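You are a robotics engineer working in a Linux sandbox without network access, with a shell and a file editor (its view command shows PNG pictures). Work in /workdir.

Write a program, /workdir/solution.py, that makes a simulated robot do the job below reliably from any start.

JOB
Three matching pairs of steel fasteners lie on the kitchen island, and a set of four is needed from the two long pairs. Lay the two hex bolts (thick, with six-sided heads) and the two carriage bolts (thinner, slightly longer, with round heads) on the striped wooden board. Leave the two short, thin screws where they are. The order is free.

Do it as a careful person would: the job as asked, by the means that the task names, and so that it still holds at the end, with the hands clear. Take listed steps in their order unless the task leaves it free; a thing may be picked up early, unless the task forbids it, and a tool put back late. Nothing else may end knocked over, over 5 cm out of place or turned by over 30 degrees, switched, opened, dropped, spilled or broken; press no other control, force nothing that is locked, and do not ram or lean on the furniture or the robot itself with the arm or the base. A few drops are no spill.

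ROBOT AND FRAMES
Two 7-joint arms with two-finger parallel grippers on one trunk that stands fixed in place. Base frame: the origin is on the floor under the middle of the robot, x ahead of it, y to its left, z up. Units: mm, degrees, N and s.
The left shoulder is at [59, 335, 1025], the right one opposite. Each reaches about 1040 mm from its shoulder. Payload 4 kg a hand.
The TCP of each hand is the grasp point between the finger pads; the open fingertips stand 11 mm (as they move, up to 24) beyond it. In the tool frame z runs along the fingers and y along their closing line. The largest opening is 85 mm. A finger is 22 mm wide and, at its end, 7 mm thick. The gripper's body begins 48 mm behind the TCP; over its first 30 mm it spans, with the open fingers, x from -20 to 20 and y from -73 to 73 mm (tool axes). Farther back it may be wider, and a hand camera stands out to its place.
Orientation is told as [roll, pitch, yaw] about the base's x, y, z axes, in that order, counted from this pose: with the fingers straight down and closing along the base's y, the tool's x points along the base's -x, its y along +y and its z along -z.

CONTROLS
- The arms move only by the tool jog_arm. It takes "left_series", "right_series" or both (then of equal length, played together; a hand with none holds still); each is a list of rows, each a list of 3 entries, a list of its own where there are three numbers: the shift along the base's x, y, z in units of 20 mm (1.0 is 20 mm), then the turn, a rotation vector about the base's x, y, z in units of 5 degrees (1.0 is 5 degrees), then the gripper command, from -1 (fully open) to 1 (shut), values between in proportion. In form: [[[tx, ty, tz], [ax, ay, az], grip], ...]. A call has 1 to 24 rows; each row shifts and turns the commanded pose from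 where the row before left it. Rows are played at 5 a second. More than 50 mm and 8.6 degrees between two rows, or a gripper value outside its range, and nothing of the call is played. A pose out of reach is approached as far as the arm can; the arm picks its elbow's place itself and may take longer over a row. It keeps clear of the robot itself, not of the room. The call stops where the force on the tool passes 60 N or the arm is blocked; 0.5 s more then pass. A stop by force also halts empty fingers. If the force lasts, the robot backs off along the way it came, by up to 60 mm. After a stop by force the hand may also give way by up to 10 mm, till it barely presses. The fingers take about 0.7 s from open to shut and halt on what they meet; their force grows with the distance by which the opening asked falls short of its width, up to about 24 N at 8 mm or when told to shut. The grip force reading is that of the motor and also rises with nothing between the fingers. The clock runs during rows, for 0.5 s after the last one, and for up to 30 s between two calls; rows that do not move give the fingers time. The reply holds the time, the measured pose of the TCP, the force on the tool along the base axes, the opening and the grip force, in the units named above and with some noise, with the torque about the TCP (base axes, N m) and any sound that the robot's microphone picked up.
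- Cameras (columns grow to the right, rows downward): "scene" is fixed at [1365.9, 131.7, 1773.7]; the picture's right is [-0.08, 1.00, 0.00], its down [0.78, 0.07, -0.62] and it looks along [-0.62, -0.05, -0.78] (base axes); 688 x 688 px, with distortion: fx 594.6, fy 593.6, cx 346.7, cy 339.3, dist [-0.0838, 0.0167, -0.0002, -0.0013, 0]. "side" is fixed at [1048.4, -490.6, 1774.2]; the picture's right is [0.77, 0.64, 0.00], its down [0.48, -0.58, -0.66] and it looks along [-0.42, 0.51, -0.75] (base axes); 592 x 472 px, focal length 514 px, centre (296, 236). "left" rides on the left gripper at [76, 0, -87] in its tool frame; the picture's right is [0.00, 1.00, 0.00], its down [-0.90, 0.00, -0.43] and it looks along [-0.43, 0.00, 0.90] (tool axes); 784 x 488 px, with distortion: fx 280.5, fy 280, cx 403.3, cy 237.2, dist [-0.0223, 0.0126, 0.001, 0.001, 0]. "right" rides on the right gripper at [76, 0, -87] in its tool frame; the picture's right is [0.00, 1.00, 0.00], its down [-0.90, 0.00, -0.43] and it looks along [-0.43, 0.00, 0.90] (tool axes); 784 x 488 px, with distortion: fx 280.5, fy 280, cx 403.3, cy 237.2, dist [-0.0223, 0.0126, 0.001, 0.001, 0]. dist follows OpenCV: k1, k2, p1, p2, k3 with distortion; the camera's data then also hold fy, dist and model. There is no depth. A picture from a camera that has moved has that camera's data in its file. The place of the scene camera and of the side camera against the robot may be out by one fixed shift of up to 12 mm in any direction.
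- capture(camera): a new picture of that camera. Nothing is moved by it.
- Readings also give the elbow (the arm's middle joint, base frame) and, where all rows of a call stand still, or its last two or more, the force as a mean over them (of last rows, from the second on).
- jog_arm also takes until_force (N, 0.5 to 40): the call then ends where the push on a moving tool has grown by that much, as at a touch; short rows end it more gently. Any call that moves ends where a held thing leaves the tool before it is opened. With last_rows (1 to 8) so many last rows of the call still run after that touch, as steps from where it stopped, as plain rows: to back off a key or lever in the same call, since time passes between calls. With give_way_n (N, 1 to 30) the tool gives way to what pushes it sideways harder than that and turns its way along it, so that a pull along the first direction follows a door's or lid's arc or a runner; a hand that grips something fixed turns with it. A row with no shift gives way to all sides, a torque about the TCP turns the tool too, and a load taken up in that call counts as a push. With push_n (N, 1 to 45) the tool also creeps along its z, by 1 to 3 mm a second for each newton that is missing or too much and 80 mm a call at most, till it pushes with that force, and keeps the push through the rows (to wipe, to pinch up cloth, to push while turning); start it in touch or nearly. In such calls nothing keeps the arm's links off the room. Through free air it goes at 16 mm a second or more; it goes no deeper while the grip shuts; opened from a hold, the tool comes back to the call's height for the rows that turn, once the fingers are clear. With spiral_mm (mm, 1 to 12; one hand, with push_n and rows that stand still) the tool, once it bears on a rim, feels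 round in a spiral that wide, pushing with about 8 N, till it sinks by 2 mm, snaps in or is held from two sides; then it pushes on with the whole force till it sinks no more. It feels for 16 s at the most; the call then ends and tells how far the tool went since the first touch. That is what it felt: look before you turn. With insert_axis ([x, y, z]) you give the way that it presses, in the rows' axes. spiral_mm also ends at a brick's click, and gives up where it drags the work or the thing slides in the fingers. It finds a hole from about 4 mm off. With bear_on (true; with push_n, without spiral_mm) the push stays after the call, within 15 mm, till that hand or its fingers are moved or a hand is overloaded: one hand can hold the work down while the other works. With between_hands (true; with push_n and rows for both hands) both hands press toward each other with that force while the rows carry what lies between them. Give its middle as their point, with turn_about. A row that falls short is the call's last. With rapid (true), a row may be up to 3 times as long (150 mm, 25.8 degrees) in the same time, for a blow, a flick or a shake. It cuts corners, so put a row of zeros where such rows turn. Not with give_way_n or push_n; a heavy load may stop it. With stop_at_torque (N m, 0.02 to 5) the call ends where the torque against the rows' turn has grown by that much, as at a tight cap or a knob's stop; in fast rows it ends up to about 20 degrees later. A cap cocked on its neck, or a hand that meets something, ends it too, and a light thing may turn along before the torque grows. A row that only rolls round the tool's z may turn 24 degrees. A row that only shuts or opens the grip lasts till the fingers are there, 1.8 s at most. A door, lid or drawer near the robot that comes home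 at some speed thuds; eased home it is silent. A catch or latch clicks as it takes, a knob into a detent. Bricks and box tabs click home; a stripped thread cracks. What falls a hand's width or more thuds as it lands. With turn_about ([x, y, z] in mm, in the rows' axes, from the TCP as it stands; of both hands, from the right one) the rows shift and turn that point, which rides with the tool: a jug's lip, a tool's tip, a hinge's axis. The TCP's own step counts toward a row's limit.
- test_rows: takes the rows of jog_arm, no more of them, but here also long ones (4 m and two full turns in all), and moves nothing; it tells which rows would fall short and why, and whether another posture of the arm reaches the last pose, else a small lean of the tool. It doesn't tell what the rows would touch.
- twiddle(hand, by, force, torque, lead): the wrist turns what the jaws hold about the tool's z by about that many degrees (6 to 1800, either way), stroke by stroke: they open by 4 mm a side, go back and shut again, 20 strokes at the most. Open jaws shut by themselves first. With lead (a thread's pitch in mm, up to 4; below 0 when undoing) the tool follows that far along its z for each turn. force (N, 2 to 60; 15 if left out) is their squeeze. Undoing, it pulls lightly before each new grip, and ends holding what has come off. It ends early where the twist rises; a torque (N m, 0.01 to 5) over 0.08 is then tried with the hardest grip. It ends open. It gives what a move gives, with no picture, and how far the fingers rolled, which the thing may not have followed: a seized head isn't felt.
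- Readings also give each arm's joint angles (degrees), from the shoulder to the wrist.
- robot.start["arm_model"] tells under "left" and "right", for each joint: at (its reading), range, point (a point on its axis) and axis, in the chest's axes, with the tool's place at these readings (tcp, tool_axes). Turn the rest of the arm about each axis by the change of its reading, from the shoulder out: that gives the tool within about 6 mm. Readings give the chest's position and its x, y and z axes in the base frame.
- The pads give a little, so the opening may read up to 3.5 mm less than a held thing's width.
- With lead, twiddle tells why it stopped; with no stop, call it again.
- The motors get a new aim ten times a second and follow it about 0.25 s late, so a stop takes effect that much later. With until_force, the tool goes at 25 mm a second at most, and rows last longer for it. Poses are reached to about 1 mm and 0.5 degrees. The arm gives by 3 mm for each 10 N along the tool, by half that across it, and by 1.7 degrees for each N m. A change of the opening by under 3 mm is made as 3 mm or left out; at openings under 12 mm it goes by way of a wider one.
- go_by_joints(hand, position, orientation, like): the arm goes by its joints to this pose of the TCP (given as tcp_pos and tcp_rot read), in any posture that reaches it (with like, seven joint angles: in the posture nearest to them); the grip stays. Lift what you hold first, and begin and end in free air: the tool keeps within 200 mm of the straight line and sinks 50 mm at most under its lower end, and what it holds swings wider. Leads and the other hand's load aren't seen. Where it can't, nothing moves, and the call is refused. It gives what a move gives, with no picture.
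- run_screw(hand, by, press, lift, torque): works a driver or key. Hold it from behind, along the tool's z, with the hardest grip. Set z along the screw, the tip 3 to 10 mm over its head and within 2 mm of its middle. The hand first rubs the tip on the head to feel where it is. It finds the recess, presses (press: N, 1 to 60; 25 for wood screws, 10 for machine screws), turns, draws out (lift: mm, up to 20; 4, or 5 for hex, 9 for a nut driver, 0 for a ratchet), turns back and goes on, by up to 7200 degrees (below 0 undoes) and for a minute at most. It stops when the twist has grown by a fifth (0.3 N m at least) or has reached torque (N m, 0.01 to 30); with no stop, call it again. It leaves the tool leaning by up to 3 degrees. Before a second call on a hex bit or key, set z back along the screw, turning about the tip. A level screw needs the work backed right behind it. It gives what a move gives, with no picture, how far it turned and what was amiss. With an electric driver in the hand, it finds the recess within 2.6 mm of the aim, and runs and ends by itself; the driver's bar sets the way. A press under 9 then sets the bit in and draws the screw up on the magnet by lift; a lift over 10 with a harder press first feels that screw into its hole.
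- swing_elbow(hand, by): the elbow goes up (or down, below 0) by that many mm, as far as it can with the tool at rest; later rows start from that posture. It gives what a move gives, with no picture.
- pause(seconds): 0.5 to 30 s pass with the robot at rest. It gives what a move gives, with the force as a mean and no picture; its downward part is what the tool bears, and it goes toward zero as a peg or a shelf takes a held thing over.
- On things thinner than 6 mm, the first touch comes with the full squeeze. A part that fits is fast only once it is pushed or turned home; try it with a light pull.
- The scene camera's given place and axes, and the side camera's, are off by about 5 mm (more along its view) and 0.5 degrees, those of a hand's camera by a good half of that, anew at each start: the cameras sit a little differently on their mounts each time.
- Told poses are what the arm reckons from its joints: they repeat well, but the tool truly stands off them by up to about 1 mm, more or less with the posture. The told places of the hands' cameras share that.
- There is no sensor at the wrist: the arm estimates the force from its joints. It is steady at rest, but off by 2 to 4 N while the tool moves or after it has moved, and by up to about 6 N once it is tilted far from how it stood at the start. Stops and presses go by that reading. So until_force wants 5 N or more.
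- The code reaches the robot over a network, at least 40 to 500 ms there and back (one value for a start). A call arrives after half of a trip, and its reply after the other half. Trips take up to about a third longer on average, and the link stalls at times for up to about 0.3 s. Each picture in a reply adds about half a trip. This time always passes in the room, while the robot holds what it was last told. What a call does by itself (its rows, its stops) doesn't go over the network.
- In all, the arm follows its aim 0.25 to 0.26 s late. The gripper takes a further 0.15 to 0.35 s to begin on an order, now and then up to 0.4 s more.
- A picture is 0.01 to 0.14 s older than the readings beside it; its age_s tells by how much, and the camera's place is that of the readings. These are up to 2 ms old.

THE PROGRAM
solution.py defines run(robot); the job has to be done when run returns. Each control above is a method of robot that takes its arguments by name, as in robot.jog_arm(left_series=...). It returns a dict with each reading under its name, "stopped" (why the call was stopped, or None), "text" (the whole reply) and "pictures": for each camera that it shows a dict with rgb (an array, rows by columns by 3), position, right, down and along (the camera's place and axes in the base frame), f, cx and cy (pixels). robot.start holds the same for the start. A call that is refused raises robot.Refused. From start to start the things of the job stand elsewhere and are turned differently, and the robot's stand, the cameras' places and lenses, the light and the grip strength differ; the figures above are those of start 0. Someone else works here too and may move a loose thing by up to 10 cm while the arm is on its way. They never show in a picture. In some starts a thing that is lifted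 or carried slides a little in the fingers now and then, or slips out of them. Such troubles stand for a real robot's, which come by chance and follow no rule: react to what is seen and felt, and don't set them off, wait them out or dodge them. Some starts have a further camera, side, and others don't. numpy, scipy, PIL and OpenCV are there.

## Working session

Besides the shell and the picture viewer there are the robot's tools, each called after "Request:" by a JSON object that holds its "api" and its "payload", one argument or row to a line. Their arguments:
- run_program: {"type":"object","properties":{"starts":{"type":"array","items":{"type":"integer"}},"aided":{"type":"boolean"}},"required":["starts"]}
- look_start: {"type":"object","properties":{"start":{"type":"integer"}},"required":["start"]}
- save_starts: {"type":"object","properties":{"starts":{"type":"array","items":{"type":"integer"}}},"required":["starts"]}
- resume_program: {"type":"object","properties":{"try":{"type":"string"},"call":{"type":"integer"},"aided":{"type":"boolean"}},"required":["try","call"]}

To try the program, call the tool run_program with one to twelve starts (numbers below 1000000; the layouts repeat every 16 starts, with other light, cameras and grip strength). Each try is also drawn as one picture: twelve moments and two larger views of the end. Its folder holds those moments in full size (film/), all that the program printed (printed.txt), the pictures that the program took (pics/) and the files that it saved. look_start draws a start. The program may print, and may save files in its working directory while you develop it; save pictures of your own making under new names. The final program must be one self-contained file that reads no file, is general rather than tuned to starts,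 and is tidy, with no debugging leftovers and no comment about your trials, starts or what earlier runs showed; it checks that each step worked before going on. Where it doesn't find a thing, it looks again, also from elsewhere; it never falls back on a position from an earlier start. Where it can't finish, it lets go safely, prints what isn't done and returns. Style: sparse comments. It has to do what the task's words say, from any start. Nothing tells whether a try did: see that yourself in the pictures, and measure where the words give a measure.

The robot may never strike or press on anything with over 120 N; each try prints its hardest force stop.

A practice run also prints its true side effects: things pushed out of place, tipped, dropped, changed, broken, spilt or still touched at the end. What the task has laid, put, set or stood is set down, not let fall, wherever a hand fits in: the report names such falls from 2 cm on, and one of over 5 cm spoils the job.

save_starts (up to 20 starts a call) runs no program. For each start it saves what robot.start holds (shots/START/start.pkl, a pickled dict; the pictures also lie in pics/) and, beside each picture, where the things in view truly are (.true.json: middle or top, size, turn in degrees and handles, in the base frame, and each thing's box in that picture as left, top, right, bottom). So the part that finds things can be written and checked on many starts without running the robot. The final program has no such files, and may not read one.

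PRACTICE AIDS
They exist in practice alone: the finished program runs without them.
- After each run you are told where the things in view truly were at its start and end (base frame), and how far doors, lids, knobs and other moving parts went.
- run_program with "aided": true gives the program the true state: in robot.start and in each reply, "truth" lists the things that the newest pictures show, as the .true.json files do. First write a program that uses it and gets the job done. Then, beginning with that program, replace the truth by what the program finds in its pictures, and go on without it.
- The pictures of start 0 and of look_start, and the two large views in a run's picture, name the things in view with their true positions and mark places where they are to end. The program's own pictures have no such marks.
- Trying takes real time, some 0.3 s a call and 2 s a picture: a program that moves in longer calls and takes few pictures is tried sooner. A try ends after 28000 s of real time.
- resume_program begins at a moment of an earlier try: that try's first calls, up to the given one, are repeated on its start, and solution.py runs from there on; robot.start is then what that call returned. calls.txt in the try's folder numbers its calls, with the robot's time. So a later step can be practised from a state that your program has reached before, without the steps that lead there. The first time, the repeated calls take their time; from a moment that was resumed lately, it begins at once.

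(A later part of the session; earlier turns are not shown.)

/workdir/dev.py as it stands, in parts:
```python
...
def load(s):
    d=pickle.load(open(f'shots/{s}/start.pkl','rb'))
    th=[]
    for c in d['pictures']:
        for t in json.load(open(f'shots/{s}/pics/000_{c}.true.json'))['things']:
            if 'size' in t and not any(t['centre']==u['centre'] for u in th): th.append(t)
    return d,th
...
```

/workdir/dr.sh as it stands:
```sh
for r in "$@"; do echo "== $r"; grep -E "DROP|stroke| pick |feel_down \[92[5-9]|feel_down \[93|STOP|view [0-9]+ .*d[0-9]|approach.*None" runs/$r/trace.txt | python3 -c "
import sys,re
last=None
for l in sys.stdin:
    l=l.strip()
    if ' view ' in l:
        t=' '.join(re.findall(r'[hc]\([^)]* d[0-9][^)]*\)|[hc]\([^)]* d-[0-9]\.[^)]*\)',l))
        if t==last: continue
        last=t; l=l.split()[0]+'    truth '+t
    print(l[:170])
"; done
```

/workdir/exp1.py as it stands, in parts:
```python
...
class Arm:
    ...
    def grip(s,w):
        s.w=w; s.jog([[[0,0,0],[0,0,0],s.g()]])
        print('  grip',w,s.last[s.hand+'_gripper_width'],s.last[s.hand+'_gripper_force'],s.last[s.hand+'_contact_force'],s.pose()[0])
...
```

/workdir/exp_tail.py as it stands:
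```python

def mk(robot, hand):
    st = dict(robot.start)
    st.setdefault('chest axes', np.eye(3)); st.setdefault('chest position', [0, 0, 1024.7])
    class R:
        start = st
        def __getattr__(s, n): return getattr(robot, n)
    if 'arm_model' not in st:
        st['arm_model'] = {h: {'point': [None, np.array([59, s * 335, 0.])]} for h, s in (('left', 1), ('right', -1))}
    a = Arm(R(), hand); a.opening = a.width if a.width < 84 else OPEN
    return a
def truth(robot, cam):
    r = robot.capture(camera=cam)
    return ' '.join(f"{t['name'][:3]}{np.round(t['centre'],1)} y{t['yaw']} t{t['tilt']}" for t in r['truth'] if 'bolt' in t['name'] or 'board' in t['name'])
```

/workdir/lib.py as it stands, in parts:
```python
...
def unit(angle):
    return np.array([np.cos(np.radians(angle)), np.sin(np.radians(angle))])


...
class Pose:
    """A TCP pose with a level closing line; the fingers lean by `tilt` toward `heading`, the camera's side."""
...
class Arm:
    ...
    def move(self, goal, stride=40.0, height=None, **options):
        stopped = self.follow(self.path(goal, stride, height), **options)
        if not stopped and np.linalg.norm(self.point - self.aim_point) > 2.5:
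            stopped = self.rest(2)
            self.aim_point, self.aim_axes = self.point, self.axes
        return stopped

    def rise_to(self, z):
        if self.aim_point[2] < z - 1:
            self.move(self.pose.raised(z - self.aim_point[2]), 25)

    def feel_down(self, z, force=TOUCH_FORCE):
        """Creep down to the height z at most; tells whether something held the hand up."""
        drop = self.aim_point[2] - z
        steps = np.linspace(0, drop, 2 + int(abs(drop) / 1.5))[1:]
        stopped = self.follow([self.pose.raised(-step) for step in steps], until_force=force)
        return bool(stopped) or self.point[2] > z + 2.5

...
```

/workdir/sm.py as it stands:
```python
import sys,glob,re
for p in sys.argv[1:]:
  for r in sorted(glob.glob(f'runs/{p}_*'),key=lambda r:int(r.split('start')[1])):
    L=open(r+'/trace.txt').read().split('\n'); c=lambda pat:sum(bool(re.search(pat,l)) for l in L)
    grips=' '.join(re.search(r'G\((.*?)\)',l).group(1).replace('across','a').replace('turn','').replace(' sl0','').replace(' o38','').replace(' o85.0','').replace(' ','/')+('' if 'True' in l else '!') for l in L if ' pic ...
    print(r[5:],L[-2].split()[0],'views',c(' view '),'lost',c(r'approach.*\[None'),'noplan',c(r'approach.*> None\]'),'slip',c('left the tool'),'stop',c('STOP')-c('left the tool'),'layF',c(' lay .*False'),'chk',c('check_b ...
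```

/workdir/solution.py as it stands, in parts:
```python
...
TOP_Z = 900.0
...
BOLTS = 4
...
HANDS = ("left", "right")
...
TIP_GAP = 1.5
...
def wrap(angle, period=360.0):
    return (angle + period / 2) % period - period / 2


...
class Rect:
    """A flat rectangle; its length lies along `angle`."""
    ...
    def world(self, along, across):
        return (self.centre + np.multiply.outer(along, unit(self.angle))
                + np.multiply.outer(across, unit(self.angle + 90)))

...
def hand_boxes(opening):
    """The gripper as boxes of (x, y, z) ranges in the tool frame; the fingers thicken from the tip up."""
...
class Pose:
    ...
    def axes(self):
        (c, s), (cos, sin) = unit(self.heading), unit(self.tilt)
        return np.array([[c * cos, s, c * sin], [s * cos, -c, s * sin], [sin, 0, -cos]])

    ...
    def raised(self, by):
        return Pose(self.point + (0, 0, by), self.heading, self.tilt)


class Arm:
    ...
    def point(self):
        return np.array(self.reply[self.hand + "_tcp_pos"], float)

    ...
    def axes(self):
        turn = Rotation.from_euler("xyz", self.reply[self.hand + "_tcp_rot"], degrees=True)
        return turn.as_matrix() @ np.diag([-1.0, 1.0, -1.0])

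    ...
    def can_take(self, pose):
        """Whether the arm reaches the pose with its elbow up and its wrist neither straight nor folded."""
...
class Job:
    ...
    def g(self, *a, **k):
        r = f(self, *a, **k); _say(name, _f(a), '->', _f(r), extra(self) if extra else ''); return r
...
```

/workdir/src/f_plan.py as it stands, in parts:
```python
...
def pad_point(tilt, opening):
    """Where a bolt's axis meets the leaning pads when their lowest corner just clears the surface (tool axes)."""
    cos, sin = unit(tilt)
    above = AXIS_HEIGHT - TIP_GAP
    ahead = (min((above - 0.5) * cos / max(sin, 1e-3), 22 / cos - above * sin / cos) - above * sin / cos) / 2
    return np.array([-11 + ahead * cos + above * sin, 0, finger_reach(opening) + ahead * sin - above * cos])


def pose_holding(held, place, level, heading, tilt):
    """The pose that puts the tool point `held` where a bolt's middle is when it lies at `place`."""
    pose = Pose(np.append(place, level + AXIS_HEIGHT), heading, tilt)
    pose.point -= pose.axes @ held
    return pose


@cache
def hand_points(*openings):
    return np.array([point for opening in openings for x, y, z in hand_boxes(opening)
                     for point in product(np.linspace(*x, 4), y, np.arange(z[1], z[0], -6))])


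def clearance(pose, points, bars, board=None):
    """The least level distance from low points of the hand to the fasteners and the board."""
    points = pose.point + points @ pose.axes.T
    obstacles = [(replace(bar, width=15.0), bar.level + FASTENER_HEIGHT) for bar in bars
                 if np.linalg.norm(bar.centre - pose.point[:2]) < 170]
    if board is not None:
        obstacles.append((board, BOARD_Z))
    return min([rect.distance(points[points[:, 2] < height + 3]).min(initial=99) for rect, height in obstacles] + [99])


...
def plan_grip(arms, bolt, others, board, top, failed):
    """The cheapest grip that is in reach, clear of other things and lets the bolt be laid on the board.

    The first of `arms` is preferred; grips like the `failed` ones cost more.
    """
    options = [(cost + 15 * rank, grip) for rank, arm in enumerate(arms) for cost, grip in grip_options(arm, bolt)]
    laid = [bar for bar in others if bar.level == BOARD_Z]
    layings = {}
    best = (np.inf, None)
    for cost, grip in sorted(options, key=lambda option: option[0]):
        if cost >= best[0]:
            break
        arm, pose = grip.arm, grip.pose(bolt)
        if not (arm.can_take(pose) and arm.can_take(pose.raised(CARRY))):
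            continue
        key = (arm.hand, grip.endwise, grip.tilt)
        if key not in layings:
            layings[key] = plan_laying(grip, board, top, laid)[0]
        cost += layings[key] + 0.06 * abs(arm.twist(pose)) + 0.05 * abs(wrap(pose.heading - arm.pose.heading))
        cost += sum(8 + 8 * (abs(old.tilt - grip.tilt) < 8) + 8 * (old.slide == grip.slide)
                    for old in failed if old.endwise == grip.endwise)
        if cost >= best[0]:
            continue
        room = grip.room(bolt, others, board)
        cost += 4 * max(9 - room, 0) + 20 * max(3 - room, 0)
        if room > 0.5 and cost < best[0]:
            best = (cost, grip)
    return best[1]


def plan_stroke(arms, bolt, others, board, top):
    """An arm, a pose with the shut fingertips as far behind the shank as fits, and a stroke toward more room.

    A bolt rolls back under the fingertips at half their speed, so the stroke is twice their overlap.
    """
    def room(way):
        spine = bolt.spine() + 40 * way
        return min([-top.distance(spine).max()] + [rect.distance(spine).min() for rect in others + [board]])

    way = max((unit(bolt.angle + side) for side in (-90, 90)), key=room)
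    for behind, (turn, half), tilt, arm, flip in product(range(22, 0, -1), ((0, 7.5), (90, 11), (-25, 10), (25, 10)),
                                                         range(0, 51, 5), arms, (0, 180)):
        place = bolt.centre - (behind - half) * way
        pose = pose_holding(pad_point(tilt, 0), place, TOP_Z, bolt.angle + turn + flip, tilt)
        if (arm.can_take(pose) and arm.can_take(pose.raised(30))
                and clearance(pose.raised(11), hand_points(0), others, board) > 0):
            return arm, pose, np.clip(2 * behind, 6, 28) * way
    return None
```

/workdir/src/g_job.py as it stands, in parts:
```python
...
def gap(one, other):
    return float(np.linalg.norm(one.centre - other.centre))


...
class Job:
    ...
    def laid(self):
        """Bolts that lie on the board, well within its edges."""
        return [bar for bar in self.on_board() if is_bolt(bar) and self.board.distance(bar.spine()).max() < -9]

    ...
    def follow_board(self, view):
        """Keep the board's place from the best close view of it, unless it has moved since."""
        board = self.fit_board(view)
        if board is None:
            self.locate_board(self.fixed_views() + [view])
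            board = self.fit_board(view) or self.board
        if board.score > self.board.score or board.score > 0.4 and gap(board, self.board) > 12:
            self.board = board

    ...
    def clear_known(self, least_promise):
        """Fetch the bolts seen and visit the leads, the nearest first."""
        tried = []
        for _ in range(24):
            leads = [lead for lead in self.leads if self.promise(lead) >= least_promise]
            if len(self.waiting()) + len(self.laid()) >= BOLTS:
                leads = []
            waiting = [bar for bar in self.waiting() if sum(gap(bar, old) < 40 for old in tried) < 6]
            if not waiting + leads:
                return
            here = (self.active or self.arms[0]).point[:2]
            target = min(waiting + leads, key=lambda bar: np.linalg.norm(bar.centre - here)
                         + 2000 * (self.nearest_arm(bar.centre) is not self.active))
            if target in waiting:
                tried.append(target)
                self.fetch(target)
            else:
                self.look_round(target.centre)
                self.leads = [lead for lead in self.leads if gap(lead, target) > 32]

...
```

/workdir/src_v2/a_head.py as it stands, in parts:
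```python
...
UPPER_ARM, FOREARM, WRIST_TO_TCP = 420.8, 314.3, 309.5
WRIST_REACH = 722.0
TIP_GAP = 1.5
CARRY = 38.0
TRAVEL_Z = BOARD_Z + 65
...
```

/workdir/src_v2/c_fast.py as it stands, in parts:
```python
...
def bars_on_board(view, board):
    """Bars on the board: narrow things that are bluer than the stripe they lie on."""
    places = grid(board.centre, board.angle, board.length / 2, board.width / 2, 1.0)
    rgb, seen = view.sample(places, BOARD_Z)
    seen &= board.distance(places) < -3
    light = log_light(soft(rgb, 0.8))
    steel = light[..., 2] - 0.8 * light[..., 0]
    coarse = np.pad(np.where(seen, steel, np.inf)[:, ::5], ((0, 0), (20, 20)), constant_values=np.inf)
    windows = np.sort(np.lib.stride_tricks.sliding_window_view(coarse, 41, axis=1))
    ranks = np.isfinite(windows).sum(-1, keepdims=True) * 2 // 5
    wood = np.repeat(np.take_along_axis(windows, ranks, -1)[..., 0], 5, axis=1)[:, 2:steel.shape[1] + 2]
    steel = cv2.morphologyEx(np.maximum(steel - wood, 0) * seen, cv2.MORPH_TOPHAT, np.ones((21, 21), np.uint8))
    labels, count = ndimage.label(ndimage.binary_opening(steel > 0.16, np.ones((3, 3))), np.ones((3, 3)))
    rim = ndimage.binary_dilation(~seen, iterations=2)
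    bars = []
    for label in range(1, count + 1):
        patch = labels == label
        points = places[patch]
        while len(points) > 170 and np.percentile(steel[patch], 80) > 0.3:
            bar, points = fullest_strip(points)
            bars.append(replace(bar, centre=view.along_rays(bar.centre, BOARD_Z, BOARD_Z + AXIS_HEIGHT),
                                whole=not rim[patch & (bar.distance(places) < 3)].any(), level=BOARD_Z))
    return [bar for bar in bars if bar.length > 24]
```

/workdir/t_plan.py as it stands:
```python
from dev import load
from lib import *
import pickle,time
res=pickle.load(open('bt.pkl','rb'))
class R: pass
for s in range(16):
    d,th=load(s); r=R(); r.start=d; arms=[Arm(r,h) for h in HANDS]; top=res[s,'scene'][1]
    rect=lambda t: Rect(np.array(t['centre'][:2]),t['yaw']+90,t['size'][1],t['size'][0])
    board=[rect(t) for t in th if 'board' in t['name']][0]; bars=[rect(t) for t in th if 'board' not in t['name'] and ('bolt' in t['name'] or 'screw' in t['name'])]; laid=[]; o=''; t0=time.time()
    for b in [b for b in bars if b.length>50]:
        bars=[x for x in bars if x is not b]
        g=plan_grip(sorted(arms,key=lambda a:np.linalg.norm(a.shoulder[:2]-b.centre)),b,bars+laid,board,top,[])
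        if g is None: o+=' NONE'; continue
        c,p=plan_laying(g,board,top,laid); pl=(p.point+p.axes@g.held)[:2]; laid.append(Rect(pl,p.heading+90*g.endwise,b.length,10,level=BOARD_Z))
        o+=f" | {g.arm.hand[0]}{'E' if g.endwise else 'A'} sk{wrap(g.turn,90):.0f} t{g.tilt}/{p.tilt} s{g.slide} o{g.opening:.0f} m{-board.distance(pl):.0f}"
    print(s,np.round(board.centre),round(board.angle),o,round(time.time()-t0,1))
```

View /workdir/o.png

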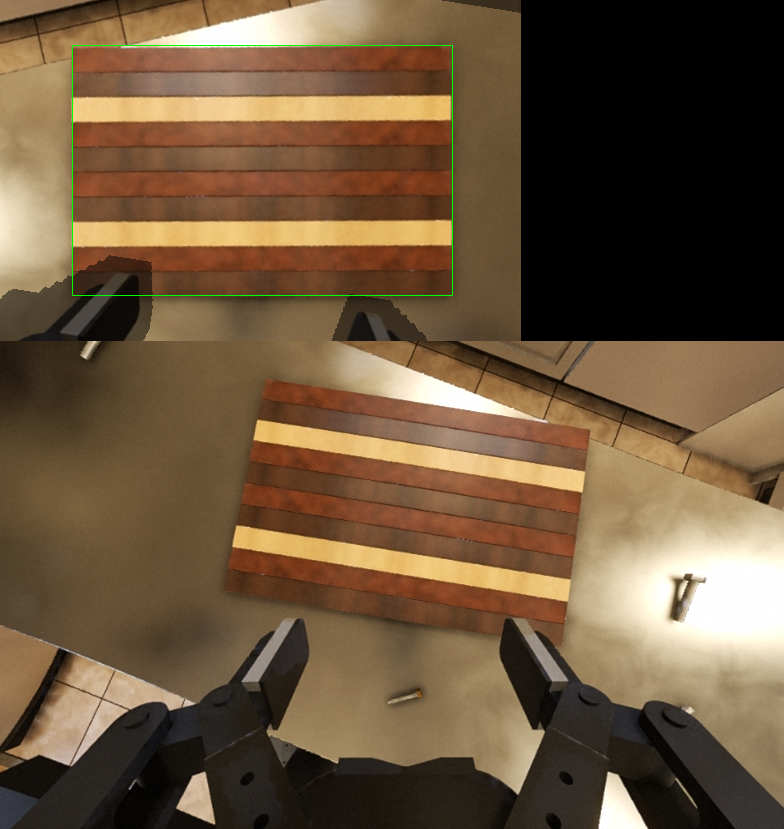

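```bash
cd /workdir && python3 - <<'E'
def sub(fn, old, new):
    s = open(fn).read(); assert s.count(old) == 1, (fn, old, s.count(old)); open(fn, 'w').write(s.replace(old, new))
sub('src/g_job.py', "if board.score > self.board.score or board.score > 0.4 and gap(board, self.board) > 12:", "if board.score > min(self.board.score, 0.7) or board.score > 0.4 and gap(board, self.board) > 25:")
sub('src/g_job.py', "Keep the board's place from the best close view of it, unless it has moved since.", "Take the board's place from full views only, unless it has clearly moved.")
sub('src/c_fast.py', "return [bar for bar in bars if bar.length > 24]", "return [bar for bar in bars if 24 < bar.length < 140]")
sub('src/g_job.py', "            if not waiting + leads:\n", "            if not waiting + leads or len(self.laid()) >= BOLTS:\n")
sub('src/f_plan.py', "8 * (old.slide == grip.slide)", "16 * (old.slide == grip.slide)")
s = open('src/f_plan.py').read()
s = s[:s.index('    for behind, (turn, half)')] + '''    points = hand_points(0)
    for behind, turn, tilt, arm, flip in product(range(22, 0, -1), (0, 90, -25, 25), range(0, 51, 5), arms, (0, 180)):
        pose = pose_holding(pad_point(tilt, 0), bolt.centre, TOP_Z, bolt.angle + turn + flip, tilt)
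        hand = pose.point + points @ pose.axes.T
        sole = hand[hand[:, 2] < TOP_Z + TIP_GAP + 3, :2]
        pose.point[:2] -= (behind + ((sole - bolt.centre) @ way).min()) * way
        if (arm.can_take(pose) and arm.can_take(pose.raised(30))
                and clearance(pose.raised(11), points, others, board) > 0):
            return arm, pose, np.clip(2 * behind, 6, 28) * way
    return None


'''
open('src/f_plan.py', 'w').write(s)
E
sh build.sh && echo 'DROPS=[(8,0,27),(12,10,27),(3,30,27),(-4,80,27)]' >> solution.py
cat > t9.py <<'E'
from dev import load
from rv import *
import time
class R: pass
d,th=load(4); r=R(); r.start=d; arms=[Arm(r,h) for h in HANDS][::-1]
board=Rect(np.array([803.,-40]),102.5,380,250); top=Rect(np.array([739.,-34]),90,1100,480)
for d in (7,9,13,20):
  for al,ac,ang in ((-190-d,60,12.5),(-190-d,-80,12.5),(190+d,80,12.5),(190+d,-80,12.5),(0,125+d,102.5),(0,-125-d,102.5)):
    b=Rect(board.world(al,ac),ang,66,8); t=time.time(); g=plan_grip(arms,b,[],board,top,[]); t1=time.time()
    p=plan_stroke(arms,b,[],board,top); print(d,np.round(b.centre),g and (g.endwise,g.tilt,g.opening),p and (p[0].hand,round(wrap(p[1].heading-ang,180)),p[1].tilt,np.linalg.norm(p[2]).round()),round(t1-t,1),round(time.time()-t1,1))
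E
python3 t9.py
```

```text
7 [ 787. -245.] None ('right', 25, 50, np.float64(6.0)) 0.2 0.2
7 [ 924. -215.] None ('right', 25, 50, np.float64(6.0)) 0.2 0.2
7 [682. 135.] None ('left', -90, 0, np.float64(12.0)) 0.5 0.2
7 [838. 170.] None ('left', 0, 25, np.float64(6.0)) 0.2 0.2
7 [674. -69.] None ('right', -90, 0, np.float64(14.0)) 0.5 0.2
7 [932. -11.] None None 0.1 0.2
9 [ 787. -247.] None ('right', 25, 50, np.float64(10.0)) 0.2 0.2
9 [ 924. -217.] None ('right', 25, 50, np.float64(10.0)) 0.2 0.2
9 [682. 137.] None ('left', -90, 0, np.float64(16.0)) 0.5 0.2
9 [838. 172.] None ('left', 0, 25, np.float64(8.0)) 0.2 0.2
9 [672. -69.] None ('right', -90, 5, np.float64(18.0)) 0.5 0.2
9 [934. -11.] None None 0.1 0.2
13 [ 788. -251.] None ('right', 25, 50, np.float64(18.0)) 0.2 0.1
13 [ 925. -221.] None ('right', 25, 50, np.float64(18.0)) 0.2 0.1
13 [681. 141.] (True, 0, 85.0) ('left', -90, 0, np.float64(24.0)) 0.4 0.1
13 [837. 176.] None ('left', 0, 25, np.float64(16.0)) 0.2 0.1
13 [668. -70.] (True, 0, 85.0) ('right', -90, 0, np.float64(24.0)) 0.5 0.2
13 [938. -10.] None None 0.1 0.2
20 [ 790. -258.] None ('right', 25, 50, np.float64(28.0)) 0.2 0.1
20 [ 927. -228.] None ('right', 25, 50, np.float64(28.0)) 0.2 0.1
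20 [679. 148.] (True, 0, 85.0) ('left', -90, 0, np.float64(28.0)) 0.3 0.0
20 [836. 182.] (True, 60, 85.0) ('left', 0, 25, np.float64(28.0)) 0.2 0.1
20 [661. -71.] (True, 0, 85.0) ('right', -90, 5, np.float64(28.0)) 0.2 0.0
20 [945.  -9.] None ('right', -90, 50, np.float64(14.0)) 0.1 0.1
```

```bash
cd /workdir && python3 - <<'E'
s = open('src/f_plan.py').read()
a, b = s.index('@cache'), s.index('def clearance')
s = s[:a] + '''@cache
def hand_points(*openings):
    boxes = [WRIST_BOX] + [box for opening in openings for box in hand_boxes(opening)]
    return np.array([point for x, y, z in boxes
                     for point in product(np.linspace(*x, 4), np.linspace(*y, 3), np.arange(z[1], z[0], -6))])


''' + s[b:]
open('src/f_plan.py', 'w').write(s)
s = open('src/a_head.py').read()
s = s.replace("WRIST_REACH = 722.0\n", "WRIST_REACH = 722.0\nWRIST_BOX = ((-40, 40), (-40, 40), (-130, -80))\n")
open('src/a_head.py', 'w').write(s)
E
sh build.sh && echo 'DROPS=[(8,0,27),(12,10,27),(3,30,27),(-4,80,27)]' >> solution.py; python3 t_plan.py | cut -c1-170
```

```text
0 [941.   0.] 92  | rA sk8 t35/35 s0 o38 m78 | rA sk0 t40/40 s0 o38 m83 | lA sk0 t35/35 s0 o38 m83 | lA sk0 t40/40 s0 o38 m50 2.2
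1 [836.  52.] -82  | rA sk0 t25/25 s0 o38 m83 | rA sk0 t30/30 s0 o38 m83 | lA sk0 t15/15 s0 o38 m92 | lA sk-8 t35/35 s0 o38 m83 2.1
2 [806.  89.] 85  | rA sk0 t25/25 s0 o38 m83 | rA sk8 t35/35 s0 o38 m111 | lA sk0 t10/10 s0 o38 m83 | lA sk0 t25/25 s0 o38 m78 2.8
3 [859.   7.] 265  | rA sk0 t25/25 s0 o38 m83 | rA sk0 t20/20 s0 o38 m78 | lA sk0 t25/25 s0 o38 m83 | lA sk0 t25/25 s0 o38 m92 0.7
4 [803. -40.] 103  | rA sk0 t15/15 s0 o38 m83 | rA sk0 t20/20 s0 o38 m111 | lA sk0 t15/15 s0 o38 m83 | lA sk0 t25/25 s0 o38 m83 0.6
5 [777.  30.] 0  | rA sk0 t5/5 s0 o38 m83 | rA sk0 t25/25 s0 o38 m125 | lA sk0 t25/25 s0 o38 m83 | lA sk0 t30/30 s0 o38 m83 2.7
6 [810.   2.] 92  | rA sk0 t20/20 s0 o38 m97 | rA sk0 t25/25 s0 o38 m97 | lA sk0 t15/15 s0 o38 m78 | lE sk0 t30/35 s0 o85 m83 2.4
7 [806.  47.] -88  | rA sk-8 t40/40 s-7 o38 m125 | rA sk0 t20/20 s0 o38 m83 | lA sk0 t10/10 s0 o38 m83 | lA sk0 t25/25 s0 o38 m83 3.1
8 [824. -51.] 185  | rA sk0 t10/10 s0 o38 m97 | rA sk0 t15/15 s0 o38 m83 | lA sk0 t35/35 s0 o38 m125 | lE sk0 t30/50 s0 o85 m83 3.5
9 [778.   0.] 92  | rA sk0 t15/15 s0 o38 m97 | rA sk0 t20/20 s0 o38 m97 | lA sk0 t10/10 s0 o38 m78 | lA sk0 t25/25 s0 o38 m83 2.3
10 [810.  65.] 92  | rA sk0 t25/25 s0 o38 m97 | rA sk0 t35/35 s0 o38 m111 | lE sk0 t30/30 s0 o85 m97 | lE sk0 t30/30 s0 o85 m78 4.5
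11 [831.  31.] 93  | rA sk0 t25/25 s0 o38 m97 | rA sk0 t20/20 s0 o38 m83 | lA sk0 t15/15 s0 o38 m83 | lA sk0 t25/25 s0 o38 m78 1.2
12 [780.  60.] 89  | rA sk16 t35/35 s0 o38 m125 | rA sk0 t15/15 s0 o38 m83 | lA sk0 t10/10 s0 o38 m83 | lA sk0 t20/20 s0 o38 m83 1.7
13 [692. 118.] 229  | lA sk16 t35/35 s0 o38 m125 | lA sk-16 t50/50 s0 o38 m97 | rA sk0 t0/0 s0 o38 m83 | rA sk0 t5/5 s0 o38 m92 2.5
14 [469. 677.] 137  | lA sk0 t0/0 s0 o38 m125 | lA sk0 t0/0 s0 o38 m120 | lA sk0 t0/0 s0 o38 m120 | lA sk0 t10/10 s0 o38 m64 3.4
15 [801.  50.] 92  | rE sk0 t20/20 s0 o85 m83 | rE sk0 t40/30 s0 o85 m125 | lA sk0 t10/10 s0 o38 m83 | lA sk0 t25/25 s0 o38 m78 1.5
```

Request:
{"api": "run_program", "payload": {
  "starts": [0,11,13,14,5,16],
  "aided": true
}}

```text
start 0: the program ran to its end; ended at 710 s after 343 calls; force stops 0; side effects: none; picture: runs/013_start0/film.png
truly, at the start (base frame, mm): hex bolt middle [658.0, -320.0, 909.0], turned 94.0 degrees; striped board middle [941.0, 0.0, 912.0], turned 2.0 degrees; hex bolt middle [773.0, -266.0, 909.0], turned -132.0 degrees; carriage bolt middle [739.0, 431.0, 907.0], turned -103.0 degrees; carriage bolt middle [890.0, 251.0, 907.0], turned 91.0 degrees; machine screw middle [732.0, -152.0, 905.0], turned 40.0 degrees; machine screw middle [731.0, -2.0, 905.0], turned 0.0 degrees
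truly, at the end (base frame, mm): hex bolt middle [904.0, -115.0, 933.0], turned -76.0 degrees; striped board middle [942.0, -1.0, 912.0], turned 2.0 degrees; hex bolt middle [903.0, -15.0, 933.0], turned -163.0 degrees; carriage bolt middle [896.0, 95.0, 931.0], turned -106.0 degrees; carriage bolt middle [908.0, 195.0, 906.0], turned 5.0 degrees
truly, parts that move: island right drawer slides from 0 (shut) to 280 (open) mm: 0 at the start, 0 to 0 on the way, 0 at the end; island left drawer slides from 0 (shut) to 280 (open) mm: 0 at the start, 0 to 0 on the way, 0 at the end
Not done: only 3 of the 4 long bolts were seen to lie on the board.

start 11: the program ran to its end; ended at 502 s after 278 calls; force stops 0; side effects: none; picture: runs/013_start11/film.png
truly, at the start (base frame, mm): hex bolt middle [586.0, -353.0, 909.0], turned -120.0 degrees; striped board middle [831.0, 31.0, 912.0], turned 3.0 degrees; hex bolt middle [721.0, -394.0, 909.0], turned 172.0 degrees; carriage bolt middle [645.0, 373.0, 907.0], turned 128.0 degrees; carriage bolt middle [782.0, 398.0, 907.0], turned 135.0 degrees; machine screw middle [601.0, -104.0, 905.0], turned 40.0 degrees; machine screw middle [600.0, 46.0, 905.0], turned 0.0 degrees
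truly, at the end (base frame, mm): hex bolt middle [790.0, -52.0, 933.0], turned -159.0 degrees; striped board middle [831.0, 31.0, 912.0], turned 3.0 degrees; hex bolt middle [860.0, 13.0, 933.0], turned 114.0 degrees; carriage bolt middle [803.0, 58.0, 931.0], turned 161.0 degrees; carriage bolt middle [785.0, 146.0, 930.0], turned -15.0 degrees
truly, parts that move: island right drawer slides from 0 (shut) to 280 (open) mm: 0 at the start, 0 to 0 on the way, 0 at the end; island left drawer slides from 0 (shut) to 280 (open) mm: 0 at the start, 0 to 0 on the way, 0 at the end
Done: the four long bolts lie on the board.

start 13: the program ran to its end; ended at 506 s after 246 calls; force stops 0; side effects: none; picture: runs/013_start13/film.png
truly, at the start (base frame, mm): hex bolt middle [862.0, 405.0, 909.0], turned 36.0 degrees; striped board middle [692.0, 118.0, 912.0], turned 139.0 degrees; hex bolt middle [920.0, 436.0, 909.0], turned -26.0 degrees; carriage bolt middle [466.0, -222.0, 907.0], turned 140.0 degrees; carriage bolt middle [470.0, -314.0, 907.0], turned 31.0 degrees; island right drawer middle [560.0, -41.0, 767.0], slid to 0.0 (shut 0.0, open 280.0)
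truly, at the end (base frame, mm): hex bolt middle [692.0, 118.0, 931.0], turned -19.0 degrees; striped board middle [692.0, 118.0, 912.0], turned 139.0 degrees; hex bolt middle [735.0, 170.0, 933.0], turned -103.0 degrees; carriage bolt middle [559.0, 6.0, 931.0], turned 36.0 degrees; carriage bolt middle [637.0, 52.0, 931.0], turned 124.0 degrees
truly, parts that move: island right drawer slides from 0 (shut) to 280 (open) mm: 0 at the start, 0 to 0 on the way, 0 at the end
Done: the four long bolts lie on the board.

start 14: the program ran to its end; ended at 412 s after 217 calls; force stops 0; side effects: none; picture: runs/013_start14/film.png
truly, at the start (base frame, mm): hex bolt middle [585.0, 448.0, 909.0], turned -77.0 degrees; striped board middle [469.0, 677.0, 912.0], turned 47.0 degrees; hex bolt middle [672.0, 335.0, 909.0], turned 109.0 degrees; carriage bolt middle [26.0, 799.0, 907.0], turned -80.0 degrees; carriage bolt middle [279.0, 1017.0, 907.0], turned -48.0 degrees; machine screw middle [322.0, 527.0, 905.0], turned 45.0 degrees; machine screw middle [428.0, 422.0, 905.0], turned 85.0 degrees
truly, at the end (base frame, mm): hex bolt middle [469.0, 676.0, 931.0], turned -140.0 degrees; striped board middle [469.0, 677.0, 912.0], turned 47.0 degrees; hex bolt middle [516.0, 622.0, 933.0], turned 121.0 degrees; carriage bolt middle [408.0, 717.0, 931.0], turned -43.0 degrees; carriage bolt middle [383.0, 779.0, 930.0], turned 42.0 degrees; machine screw middle [428.0, 422.0, 905.0], turned 85.0 degrees; machine screw middle [322.0, 527.0, 905.0], turned 45.0 degrees
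truly, parts that move: island right drawer slides from 0 (shut) to 280 (open) mm: 0 at the start, 0 to 0 on the way, 0 at the end
Done: the four long bolts lie on the board.

start 5: the program ran to its end; ended at 568 s after 316 calls; force stops 0; side effects: none; picture: runs/013_start5/film.png
truly, at the start (base frame, mm): hex bolt middle [513.0, -265.0, 909.0], turned 168.0 degrees; striped board middle [777.0, 30.0, 912.0], turned -90.0 degrees; hex bolt middle [746.0, -395.0, 909.0], turned 106.0 degrees; carriage bolt middle [780.0, 225.0, 907.0], turned 147.0 degrees; carriage bolt middle [727.0, 374.0, 907.0], turned -63.0 degrees; machine screw middle [557.0, -202.0, 905.0], turned 40.0 degrees; machine screw middle [556.0, -52.0, 905.0], turned 0.0 degrees
truly, at the end (base frame, mm): hex bolt middle [777.0, -11.0, 931.0], turned 118.0 degrees; striped board middle [777.0, 30.0, 912.0], turned -90.0 degrees; hex bolt middle [699.0, -8.0, 933.0], turned 117.0 degrees; carriage bolt middle [821.0, 74.0, 928.0], turned -167.0 degrees; carriage bolt middle [678.0, 74.0, 931.0], turned -113.0 degrees; machine screw middle [557.0, -202.0, 905.0], turned 40.0 degrees
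truly, parts that move: island right drawer slides from 0 (shut) to 280 (open) mm: 0 at the start, 0 to 0 on the way, 0 at the end; island left drawer slides from 0 (shut) to 280 (open) mm: 0 at the start, 0 to 0 on the way, 0 at the end
Done: the four long bolts lie on the board.

start 16: the program ran to its end; ended at 348 s after 194 calls; force stops 0; side effects: none; picture: runs/013_start16/film.png
truly, at the start (base frame, mm): hex bolt middle [658.0, -320.0, 909.0], turned 94.0 degrees; striped board middle [941.0, 0.0, 912.0], turned 2.0 degrees; hex bolt middle [773.0, -266.0, 909.0], turned -132.0 degrees; carriage bolt middle [739.0, 431.0, 907.0], turned -103.0 degrees; carriage bolt middle [890.0, 251.0, 907.0], turned 91.0 degrees
truly, at the end (base frame, mm): hex bolt middle [902.0, -60.0, 931.0], turned -162.0 degrees; striped board middle [941.0, 0.0, 912.0], turned 2.0 degrees; hex bolt middle [885.0, 12.0, 933.0], turned -68.0 degrees; carriage bolt middle [956.0, 13.0, 931.0], turned 162.0 degrees; carriage bolt middle [898.0, 81.0, 931.0], turned 74.0 degrees
truly, parts that move: island right drawer slides from 0 (shut) to 280 (open) mm: 0 at the start, 0 to 0 on the way, 0 at the end
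Done: the four long bolts lie on the board.
```

```bash
cd /workdir && sh dr.sh 013_start0 | cut -c1-150 | head -70; sh dr.sh 013_start5 | cut -c1-150 | head -60
```

```text
== 013_start0
54.1 pick [<888,251 a1 L66 W9 s1.1> G(l across turn0 t35 sl0 o38)] -> True
57.8 DROP 8 0 [889. 196.]
61.1    truth c(891,196,906 a-83 t90 d7.6)
61.1 approach [<889,195 a6 L72 W9 s0.41 cut>] -> [<889,195 a6 L72 W9 s0.41 cut> None]
61.1 stroke ('left', 'P([879.9 201.5 926.1] h-18 t45)', array([-0.7,  6. ]))
69.5 feel_down [926.1] -> True z 935.5 F [0.2, 1.9, 1.0]
76.1    truth c(892,196,906 a-83 t90 d7.6)
76.1 approach [<890,195 a6 L71 W8 s0.43 cut>] -> [<890,195 a6 L71 W8 s0.43 cut> None]
76.1 stroke ('left', 'P([880.9 201.7 926.1] h-18 t45)', array([-0.7,  6. ]))
84.2 feel_down [926.1] -> True z 933.9 F [-0.6, 0.5, 1.1]
90.9    truth c(893,196,906 a-83 t90 d7.6)
90.9 approach [<891,194 a6 L71 W9 s0.45 cut>] -> [<891,194 a6 L71 W9 s0.45 cut> None]
90.9 stroke ('left', 'P([881.9 202.2 926.1] h-18 t45)', array([-0.7,  6. ]))
99.0 feel_down [926.1] -> True z 933.4 F [-2.3, 2.8, 2.7]
105.2    truth c(894,195,906 a-85 t90 d7.5)
105.2 approach [<891,194 a4 L72 W7 s0.4>] -> [<891,194 a4 L72 W7 s0.4> None]
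105.2 stroke ('left', 'P([882.8 202.5 926.1] h-20 t45)', array([-0.5,  6. ]))
115.1 feel_down [926.1] -> True z 932.5 F [-2.3, 2.0, 6.3]
121.5 approach [<892,194 a4 L71 W7 s0.43 cut>] -> [<892,194 a4 L71 W7 s0.43 cut> None]
121.5 stroke ('left', 'P([883.5 202.3 926.1] h-20 t45)', array([-0.5,  6. ]))
130.4 feel_down [926.1] -> True z 934.8 F [-2.1, 1.5, 0.6]
136.8    truth c(895,195,906 a-85 t90 d7.5)
136.8 approach [<894,194 a4 L71 W6 s0.42 cut>] -> [<894,194 a4 L71 W6 s0.42 cut> None]
136.8 stroke ('left', 'P([884.9 202.3 926.1] h-20 t45)', array([-0.5,  6. ]))
145.3 feel_down [926.1] -> True z 935.4 F [-3.6, 0.7, 2.6]
171.8 pick [<740,431 a-12 L66 W9 s1.2> G(l across turn0 t35 sl0 o38)] -> True
210.0 pick [<657,-320 a4 L61 W11 s1.2> G(r across turn8 t35 sl0 o38)] -> True
216.1 DROP 12 10 [ 810. -189.]
257.4 pick [<733,-217 a-79 L62 W12 s1.2> G(r across turn172 t35 sl0 o38)] -> True
293.3 pick [<772,-266 a-42 L61 W11 s1> G(r across turn0 t40 sl0 o38)] -> True
297.5 DROP 3 30 [ 819. -171.]
302.8    truth h(798,-193,909 a-58 t0 d25.6) c(895,195,906 a-85 t90 d7.5)
319.3 pick [<798,-193 a-56 L61 W13 s1.1> G(r END turn90 t15 sl0 o85.0)] -> True
321.9    truth c(895,195,906 a-85 t90 d7.5)
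326.4 feel_down [937.2] -> True z 946.6 F [0.8, 4.2, 0.4]
433.8 approach [<896,194 a6 L70 W6 s0.41 cut>] -> [<896,194 a6 L70 W6 s0.41 cut> None]
433.8 stroke ('left', 'P([887.  202.3 926.1] h-20 t45)', array([-0.6,  6. ]))
443.9 feel_down [926.1] -> False z 927.7 F [-1.6, 2.0, 3.4]
449.8 approach [<896,195 a6 L69 W6 s0.45 cut>] -> [<896,195 a6 L69 W6 s0.45 cut> None]
449.8 stroke ('left', 'P([887.4 202.7 926.1] h-20 t45)', array([-0.6,  6. ]))
460.0 feel_down [926.1] -> False z 928.5 F [-3.2, 2.4, 5.4]
466.2 approach [<896,194 a6 L69 W6 s0.46 cut>] -> [<896,194 a6 L69 W6 s0.46 cut> None]
466.2 stroke ('left', 'P([887.7 202.5 926.1] h-20 t45)', array([-0.6,  6. ]))
477.2 feel_down [926.1] -> True z 930.1 F [-1.7, 2.3, 1.0]
484.1    truth c(897,195,906 a-85 t90 d7.5)
484.1 approach [<898,195 a6 L70 W6 s0.45 cut>] -> [<898,195 a6 L70 W6 s0.45 cut> None]
484.1 stroke ('left', 'P([889.2 202.7 926.1] h-20 t45)', array([-0.6,  6. ]))
495.2 feel_down [926.1] -> True z 933.1 F [-1.3, 1.3, 7.1]
502.9    truth c(898,195,906 a-85 t90 d7.4)
502.9 approach [<899,195 a6 L69 W5 s0.45 cut>] -> [<899,195 a6 L69 W5 s0.45 cut> None]
502.9 stroke ('left', 'P([890.2 202.8 926.1] h-20 t45)', array([-0.6,  6. ]))
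514.1 feel_down [926.1] -> True z 933.0 F [-1.0, -0.6, 1.7]
521.7    truth c(900,195,906 a-85 t90 d7.3)
521.7 approach [<901,195 a6 L69 W6 s0.45 cut>] -> [<901,195 a6 L69 W6 s0.45 cut> None]
521.7 stroke ('left', 'P([891.7 202.7 926.1] h-20 t45)', array([-0.6,  6. ]))
531.8 feel_down [926.1] -> True z 932.9 F [-1.3, 0.3, 1.6]
539.0    truth c(903,195,906 a-85 t90 d7.2)
539.0 approach [<904,195 a6 L69 W5 s0.44 cut>] -> [<904,195 a6 L69 W5 s0.44 cut> None]
539.0 stroke ('left', 'P([895.  202.9 926.1] h-20 t45)', array([-0.6,  6. ]))
549.4 feel_down [926.1] -> True z 933.1 F [-2.0, 3.7, 1.3]
556.6    truth c(905,195,906 a-85 t90 d7.2)
556.6 approach [<906,195 a6 L69 W6 s0.43 cut>] -> [<906,195 a6 L69 W6 s0.43 cut> None]
556.6 stroke ('left', 'P([896.9 203.  926.1] h-20 t45)', array([-0.6,  6. ]))
567.1 feel_down [926.1] -> True z 934.8 F [-1.1, 2.2, 1.5]
574.8 approach [<906,195 a6 L69 W6 s0.45 cut>] -> [<906,195 a6 L69 W6 s0.45 cut> None]
574.8 stroke ('left', 'P([897.3 202.7 926.1] h-20 t45)', array([-0.6,  6. ]))
584.6 feel_down [926.1] -> True z 933.4 F [-2.3, 0.8, 2.0]
591.6 approach [<906,195 a6 L69 W6 s0.47 cut>] -> [<906,195 a6 L69 W6 s0.47 cut> None]
591.6 stroke ('left', 'P([897.7 202.8 926.1] h-20 t45)', array([-0.6,  6. ]))
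== 013_start5
50.9 pick [<779,225 a57 L65 W9 s1.5> G(l across turn0 t25 sl0 o38)] -> True
55.6 DROP 8 0 [778. 165.]
58.6    truth c(772,164,907 a0 t0 d9.0)
58.6 approach [<772,165 a0 L66 W7 s0.67>] -> [<772,165 a0 L66 W7 s0.67> None]
58.6 stroke ('left', 'P([768.3 169.5 926.8] h0 t10)', array([-0.1,  6. ]))
67.0 feel_down [926.8] -> True z 934.3 F [-1.0, 0.3, 0.9]
72.8    truth c(774,163,907 a0 t0 d8.0)
72.8 approach [<774,164 a0 L66 W7 s0.67>] -> [<774,164 a0 L66 W7 s0.67> None]
72.8 stroke ('left', 'P([770.  170.  926.8] h0 t10)', array([-0.1,  6. ]))
81.0 feel_down [926.8] -> True z 933.4 F [-1.4, -1.0, 2.2]
87.6    truth c(775,164,907 a1 t0 d9.0)
87.6 approach [<775,165 a0 L66 W8 s0.76>] -> [<775,165 a0 L66 W8 s0.76> None]
87.6 stroke ('left', 'P([771.6 169.7 926.8] h0 t10)', array([-0.1,  6. ]))
96.4 feel_down [926.8] -> True z 934.1 F [0.1, 0.0, 1.3]
103.1    truth c(776,163,907 a2 t0 d8.0)
103.1 approach [<776,164 a2 L66 W7 s0.65>] -> [<776,164 a2 L66 W7 s0.65> None]
103.1 stroke ('left', 'P([772.2 169.8 926.8] h2 t10)', array([-0.2,  6. ]))
111.6 feel_down [926.8] -> True z 933.6 F [0.2, 1.0, 0.9]
118.2    truth c(778,163,907 a3 t0 d8.0)
118.2 approach [<777,164 a2 L66 W7 s0.63>] -> [<777,164 a2 L66 W7 s0.63> None]
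118.2 stroke ('left', 'P([773.1 169.7 926.8] h2 t10)', array([-0.3,  6. ]))
127.0 feel_down [926.8] -> True z 933.4 F [-0.5, 0.9, 1.1]
133.6    truth c(779,164,907 a3 t0 d9.0)
133.6 approach [<778,165 a4 L66 W8 s0.67>] -> [<778,165 a4 L66 W8 s0.67> None]
133.6 stroke ('left', 'P([774.6 170.1 927.3] h4 t15)', array([-0.4,  6. ]))
141.7 feel_down [927.3] -> True z 934.7 F [-1.8, 0.9, 1.2]
147.1    truth c(781,165,907 a3 t0 d10.0)
161.7 pick [<728,375 a26 L68 W9 s1.2> G(l across turn0 t0 sl0 o38)] -> True
183.9 approach [<513,-266 a77 L60 W11 s0.84>] -> [None None]
204.7 pick [<567,-344 a50 L61 W17 s0.76> G(r across turn0 t5 sl0 o38)] -> True
209.9 DROP 12 10 [ 647. -105.]
212.4    truth h(648,-114,907 a87 t90 d19.0) c(781,165,907 a3 t0 d10.0)
228.7 pick [<649,-112 a-6 L61 W11 s0.82> G(r END turn90 t5 sl0 o85.0)] -> True
231.3    truth c(781,165,907 a3 t0 d10.0)
235.4 feel_down [937.0] -> True z 946.0 F [-0.6, -1.9, 0.5]
257.5 pick [<746,-395 a16 L62 W18 s1.2> G(r across turn0 t5 sl0 o38)] -> True
263.2 DROP 3 30 [694. -96.]
266.0    truth h(700,-110,921 a59 t31 d15.0) c(781,165,907 a3 t0 d10.0)
283.4 pick [<698,-114 a60 L41 W12 s1.1 cut> G(r across turn0 t10 sl-13 o38)] -> True
285.4    truth c(781,165,907 a3 t0 d10.0)
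306.7 approach [<780,166 a4 L66 W8 s0.94>] -> [<780,166 a4 L66 W8 s0.94> None]
306.7 stroke ('left', 'P([776.6 168.2 927.3] h4 t15)', array([-0.6, 10. ]))
317.5 feel_down [927.3] -> True z 935.1 F [-0.8, -0.6, 1.3]
323.3    truth c(783,168,907 a4 t0 d13.0)
323.3 approach [<782,169 a5 L66 W8 s0.91>] -> [<782,169 a5 L66 W8 s0.91> None]
323.3 stroke ('left', 'P([778.8 167.4 927.7] h5 t25)', array([-1.6, 17.9]))
334.2 feel_down [927.7] -> True z 935.6 F [-2.5, -0.2, 1.6]
341.6    truth c(785,183,907 a3 t0 d28.0)
355.4 pick [<785,184 a3 L66 W8 s1.7> G(l across turn0 t20 sl13 o21)] -> False
379.9 pick [<783,184 a4 L66 W7 s1.2> G(l END turn275 t40 sl0 o85.0)] -> True
385.3 DROP -4 80 [798. 153.]
388.3    truth c(773,174,907 a11 t0 d19.0)
388.3 approach [<772,175 a12 L66 W7 s1>] -> [<772,175 a12 L66 W7 s1> None]
388.3 stroke ('left', 'P([769.7 171.2 926.8] h-14 t10)', array([-5.2, 25.5]))
400.2 feel_down [926.8] -> True z 934.3 F [-0.6, -0.4, 1.6]
408.9    truth c(773,185,906 a-73 t90 d30.0)
428.0 pick [<772,183 a17 L66 W9 s1.5> G(l END turn265 t25 sl0 o85.0)] -> False
436.2    truth c(739,163,906 a-85 t90 d8.0)
436.2 approach [<739,163 a4 L67 W6 s0.69 cut>] -> [<739,163 a4 L67 W6 s0.69 cut> None]
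```

```bash
cd /workdir && grep -E "^[0-9]+ 6[01]\.[0-9] s" runs/013_start0/calls.txt; grep -E "^[0-9]+ 5[89]\.[0-9] s" runs/013_start5/calls.txt; cat lib.py exp_tail.py - > solution.py <<'E'
def run(robot):
    arm = mk(robot, 'left')
    bolt = Rect(np.array([889., 195]), 6, 67, 8); board = Rect(np.array([941., 1]), 92, 380, 250); top = Rect(np.array([870., 0]), 90, 1100, 480)
    _, start, stroke = plan_stroke([arm], bolt, [], board, top)
    print(start, stroke, truth(robot, 'left'))
    arm.opening = 0.0
    arm.move(start.raised(70)); arm.move(start.raised(26), 20)
    print(arm.feel_down(start.point[2]), arm.point - start.point)
    print(arm.move(Pose(arm.aim_point + np.append(-95 * unit(2), 0), start.heading, start.tilt), 4, push_n=9), arm.point - start.point, arm.reply['left_contact_force'])
    arm.rise_to(1000)
    print(truth(robot, 'left'))
E
```

```text
23 61.1 s jog_arm
24 61.3 s capture
23 58.6 s jog_arm
24 58.7 s capture
```

Request:
{"api": "resume_program", "payload": {
  "try": "013_start0",
  "call": 24,
  "aided": true
}}

```text
start 0: the program ran to its end; ended at 80 s after 10 calls; force stops 0; side effects: none; picture: runs/014_start0/film.png
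truly, at the start (base frame, mm): hex bolt middle [658.0, -320.0, 909.0], turned 94.0 degrees; striped board middle [941.0, 0.0, 912.0], turned 2.0 degrees; hex bolt middle [773.0, -266.0, 909.0], turned -132.0 degrees; carriage bolt middle [739.0, 431.0, 907.0], turned -103.0 degrees; carriage bolt middle [890.0, 251.0, 907.0], turned 91.0 degrees; machine screw middle [732.0, -152.0, 905.0], turned 40.0 degrees; machine screw middle [731.0, -2.0, 905.0], turned 0.0 degrees
truly, at the end (base frame, mm): hex bolt middle [658.0, -320.0, 909.0], turned 94.0 degrees; striped board middle [939.0, -6.0, 912.0], turned 3.0 degrees; hex bolt middle [773.0, -266.0, 909.0], turned -132.0 degrees; carriage bolt middle [739.0, 431.0, 907.0], turned -103.0 degrees; carriage bolt middle [835.0, 187.0, 906.0], turned 6.0 degrees; machine screw middle [731.0, -2.0, 905.0], turned 0.0 degrees; island right drawer middle [956.0, 178.0, 767.0], slid to 0.0 (shut 0.0, open 280.0); machine screw middle [732.0, -152.0, 905.0], turned 40.0 degrees
truly, parts that move: island right drawer slides from 0 (shut) to 280 (open) mm: 0 at the start, 0 to 0 on the way, 0 at the end
Pose(point=array([880.04705436, 203.98509576, 926.09442574]), heading=-19, tilt=45) [-0.62717078  5.96713137] hex[ 658. -320.  909.] y94.0 t0 str[941.   0. 912.] y2.0 t0 hex[ 773. -266.  909.] y-132.0 t0 car[739. 431. 907.] y-103.0 t0 car[891. 196. 906.] y7.0 t90
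True [-0.14705436  1.01490424  6.90557426]
None [-58.84705436  -5.58509576  -1.09442574] [6.2, 3.5, 18.5]
hex[ 658. -320.  909.] y94.0 t0 str[939.  -6. 912.] y3.0 t0 hex[ 773. -266.  909.] y-132.0 t0 car[739. 431. 907.] y-103.0 t0 car[835. 187. 906.] y6.0 t90
```

```bash
cd /workdir && grep -h -E " pick .*END" runs/00[5-8]_*/trace.txt runs/01[23]_*/trace.txt | sed -e 's/.*<[^ ]* a[^ ]* \(L[0-9]*\) .*END \(turn[0-9]*\) \(t[0-9]*\).*-> /\1 \2 \3 /' | sort -k3,3 -k2,2 | tr '\n' ';'; echo; grep -h -E " pick .*across" runs/00[5-8]_*/trace.txt runs/01[23]_*/trace.txt | grep -v cut | sed -e 's/.*across \(turn[-0-9]*\) \(t[0-9]*\) \(sl[-0-9]*\) \(o[0-9]*\).*-> /\3 \4 /' | sort | uniq -c; sh sm.py 2>/dev/null; python3 sm.py 013
```

```text
L52 turn270 t0 False ;L66 turn270 t0 True ;L66 turn270 t0 True ;L67 turn270 t0 True ;L66 turn85 t0 True ;L60 turn90 t0 True ;L67 turn90 t0 False ;L60 turn90 t10 True ;L66 turn90 t10 True ;L67 turn265 t15 False ;L61 turn90 t15 True ;L61 turn85 t20 False ;L61 turn85 t20 False ;L61 turn90 t20 True ;L61 turn90 t20 True ;L66 turn265 t25 False ;L66 turn265 t25 False ;L64 turn90 t25 False ;L66 turn270 t30 True ;L67 turn270 t30 True ;L66 turn90 t30 True ;L61 turn275 t40 True ;L66 turn275 t40 True ;L61 turn90 t40 True ;L60 turn270 t45 True ;L66 turn270 t5 True ;L61 turn90 t5 True ;L66 turn270 t60 True ;
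      1 sl-13 o21 False 
      1 sl-13 o21 True 
      2 sl-13 o28 True 
      1 sl-13 o38 False 
      1 sl-13 o38 True 
      1 sl-7 o38 False 
      1 sl-7 o38 True 
      7 sl0 o21 True 
      1 sl0 o28 True 
      2 sl0 o38 False 
    113 sl0 o38 True 
      3 sl13 o21 False 
      1 sl13 o21 True 
      1 sl7 o21 True 
      2 sl7 o38 True 
013_start0 710.1 views 75 lost 0 noplan 18 slip 0 stop 0 layF 0 chk 5 sweep 3 snd 0 | l/a/0/t35 l/a/0/t35 r/a/8/t35 r/a/172/t35 r/a/0/t40 r/END/90/t15
013_start5 568.3 views 60 lost 1 noplan 12 slip 0 stop 0 layF 0 chk 2 sweep 0 snd 0 | l/a/0/t25 l/a/0/t0 r/a/0/t5 r/END/90/t5 r/a/0/t5 r/a/0/t10/sl-13 l/a/0/t20/sl13/o21! l/END/275/t40 l/END/265/t25! l/END/265/t15! l/END/85/t0
013_start11 502.1 views 62 lost 3 noplan 4 slip 0 stop 0 layF 0 chk 3 sweep 1 snd 0 | l/a/0/t20 l/END/270/t0 l/a/0/t15 l/a/0/t15 r/a/0/t20 r/END/90/t10 r/a/0/t35 r/a/-8/t35! r/a/0/t35/sl-7! r/a/0/t35/sl7! r/a/0/t45/sl13! r/a/0/t35/sl-13
013_start13 505.3 views 57 lost 3 noplan 3 slip 4 stop 0 layF 1 chk 1 sweep 0 snd 0 | l/a/16/t35 l/END/85/t20! l/END/85/t20! l/a/0/t20/o21 l/a/-24/t40/sl-7! l/a/-8/t45 l/a/0/t25 r/a/0/t0 r/END/90/t0! r/END/90/t10 r/a/0/t5 r/a/0/t5
013_start14 411.5 views 49 lost 3 noplan 2 slip 4 stop 0 layF 2 chk 1 sweep 0 snd 0 | l/a/0/t0 l/END/270/t0! l/a/0/t5/sl-13/o21! l/a/0/t20/o21 l/a/0/t0 l/a/0/t0 l/a/0/t10 l/a/0/t0/o21 l/a/0/t0 l/a/180/t0! l/a/180/t10/sl7
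013_start16 348.1 views 43 lost 1 noplan 2 slip 0 stop 0 layF 0 chk 1 sweep 0 snd 0 | r/a/8/t35 r/a/0/t35/sl-13/o21 r/a/0/t35 r/a/24/t50/sl-13! r/a/0/t40/o28 l/a/0/t35 l/a/0/t35/o21 l/a/0/t35 l/END/270/t30
```

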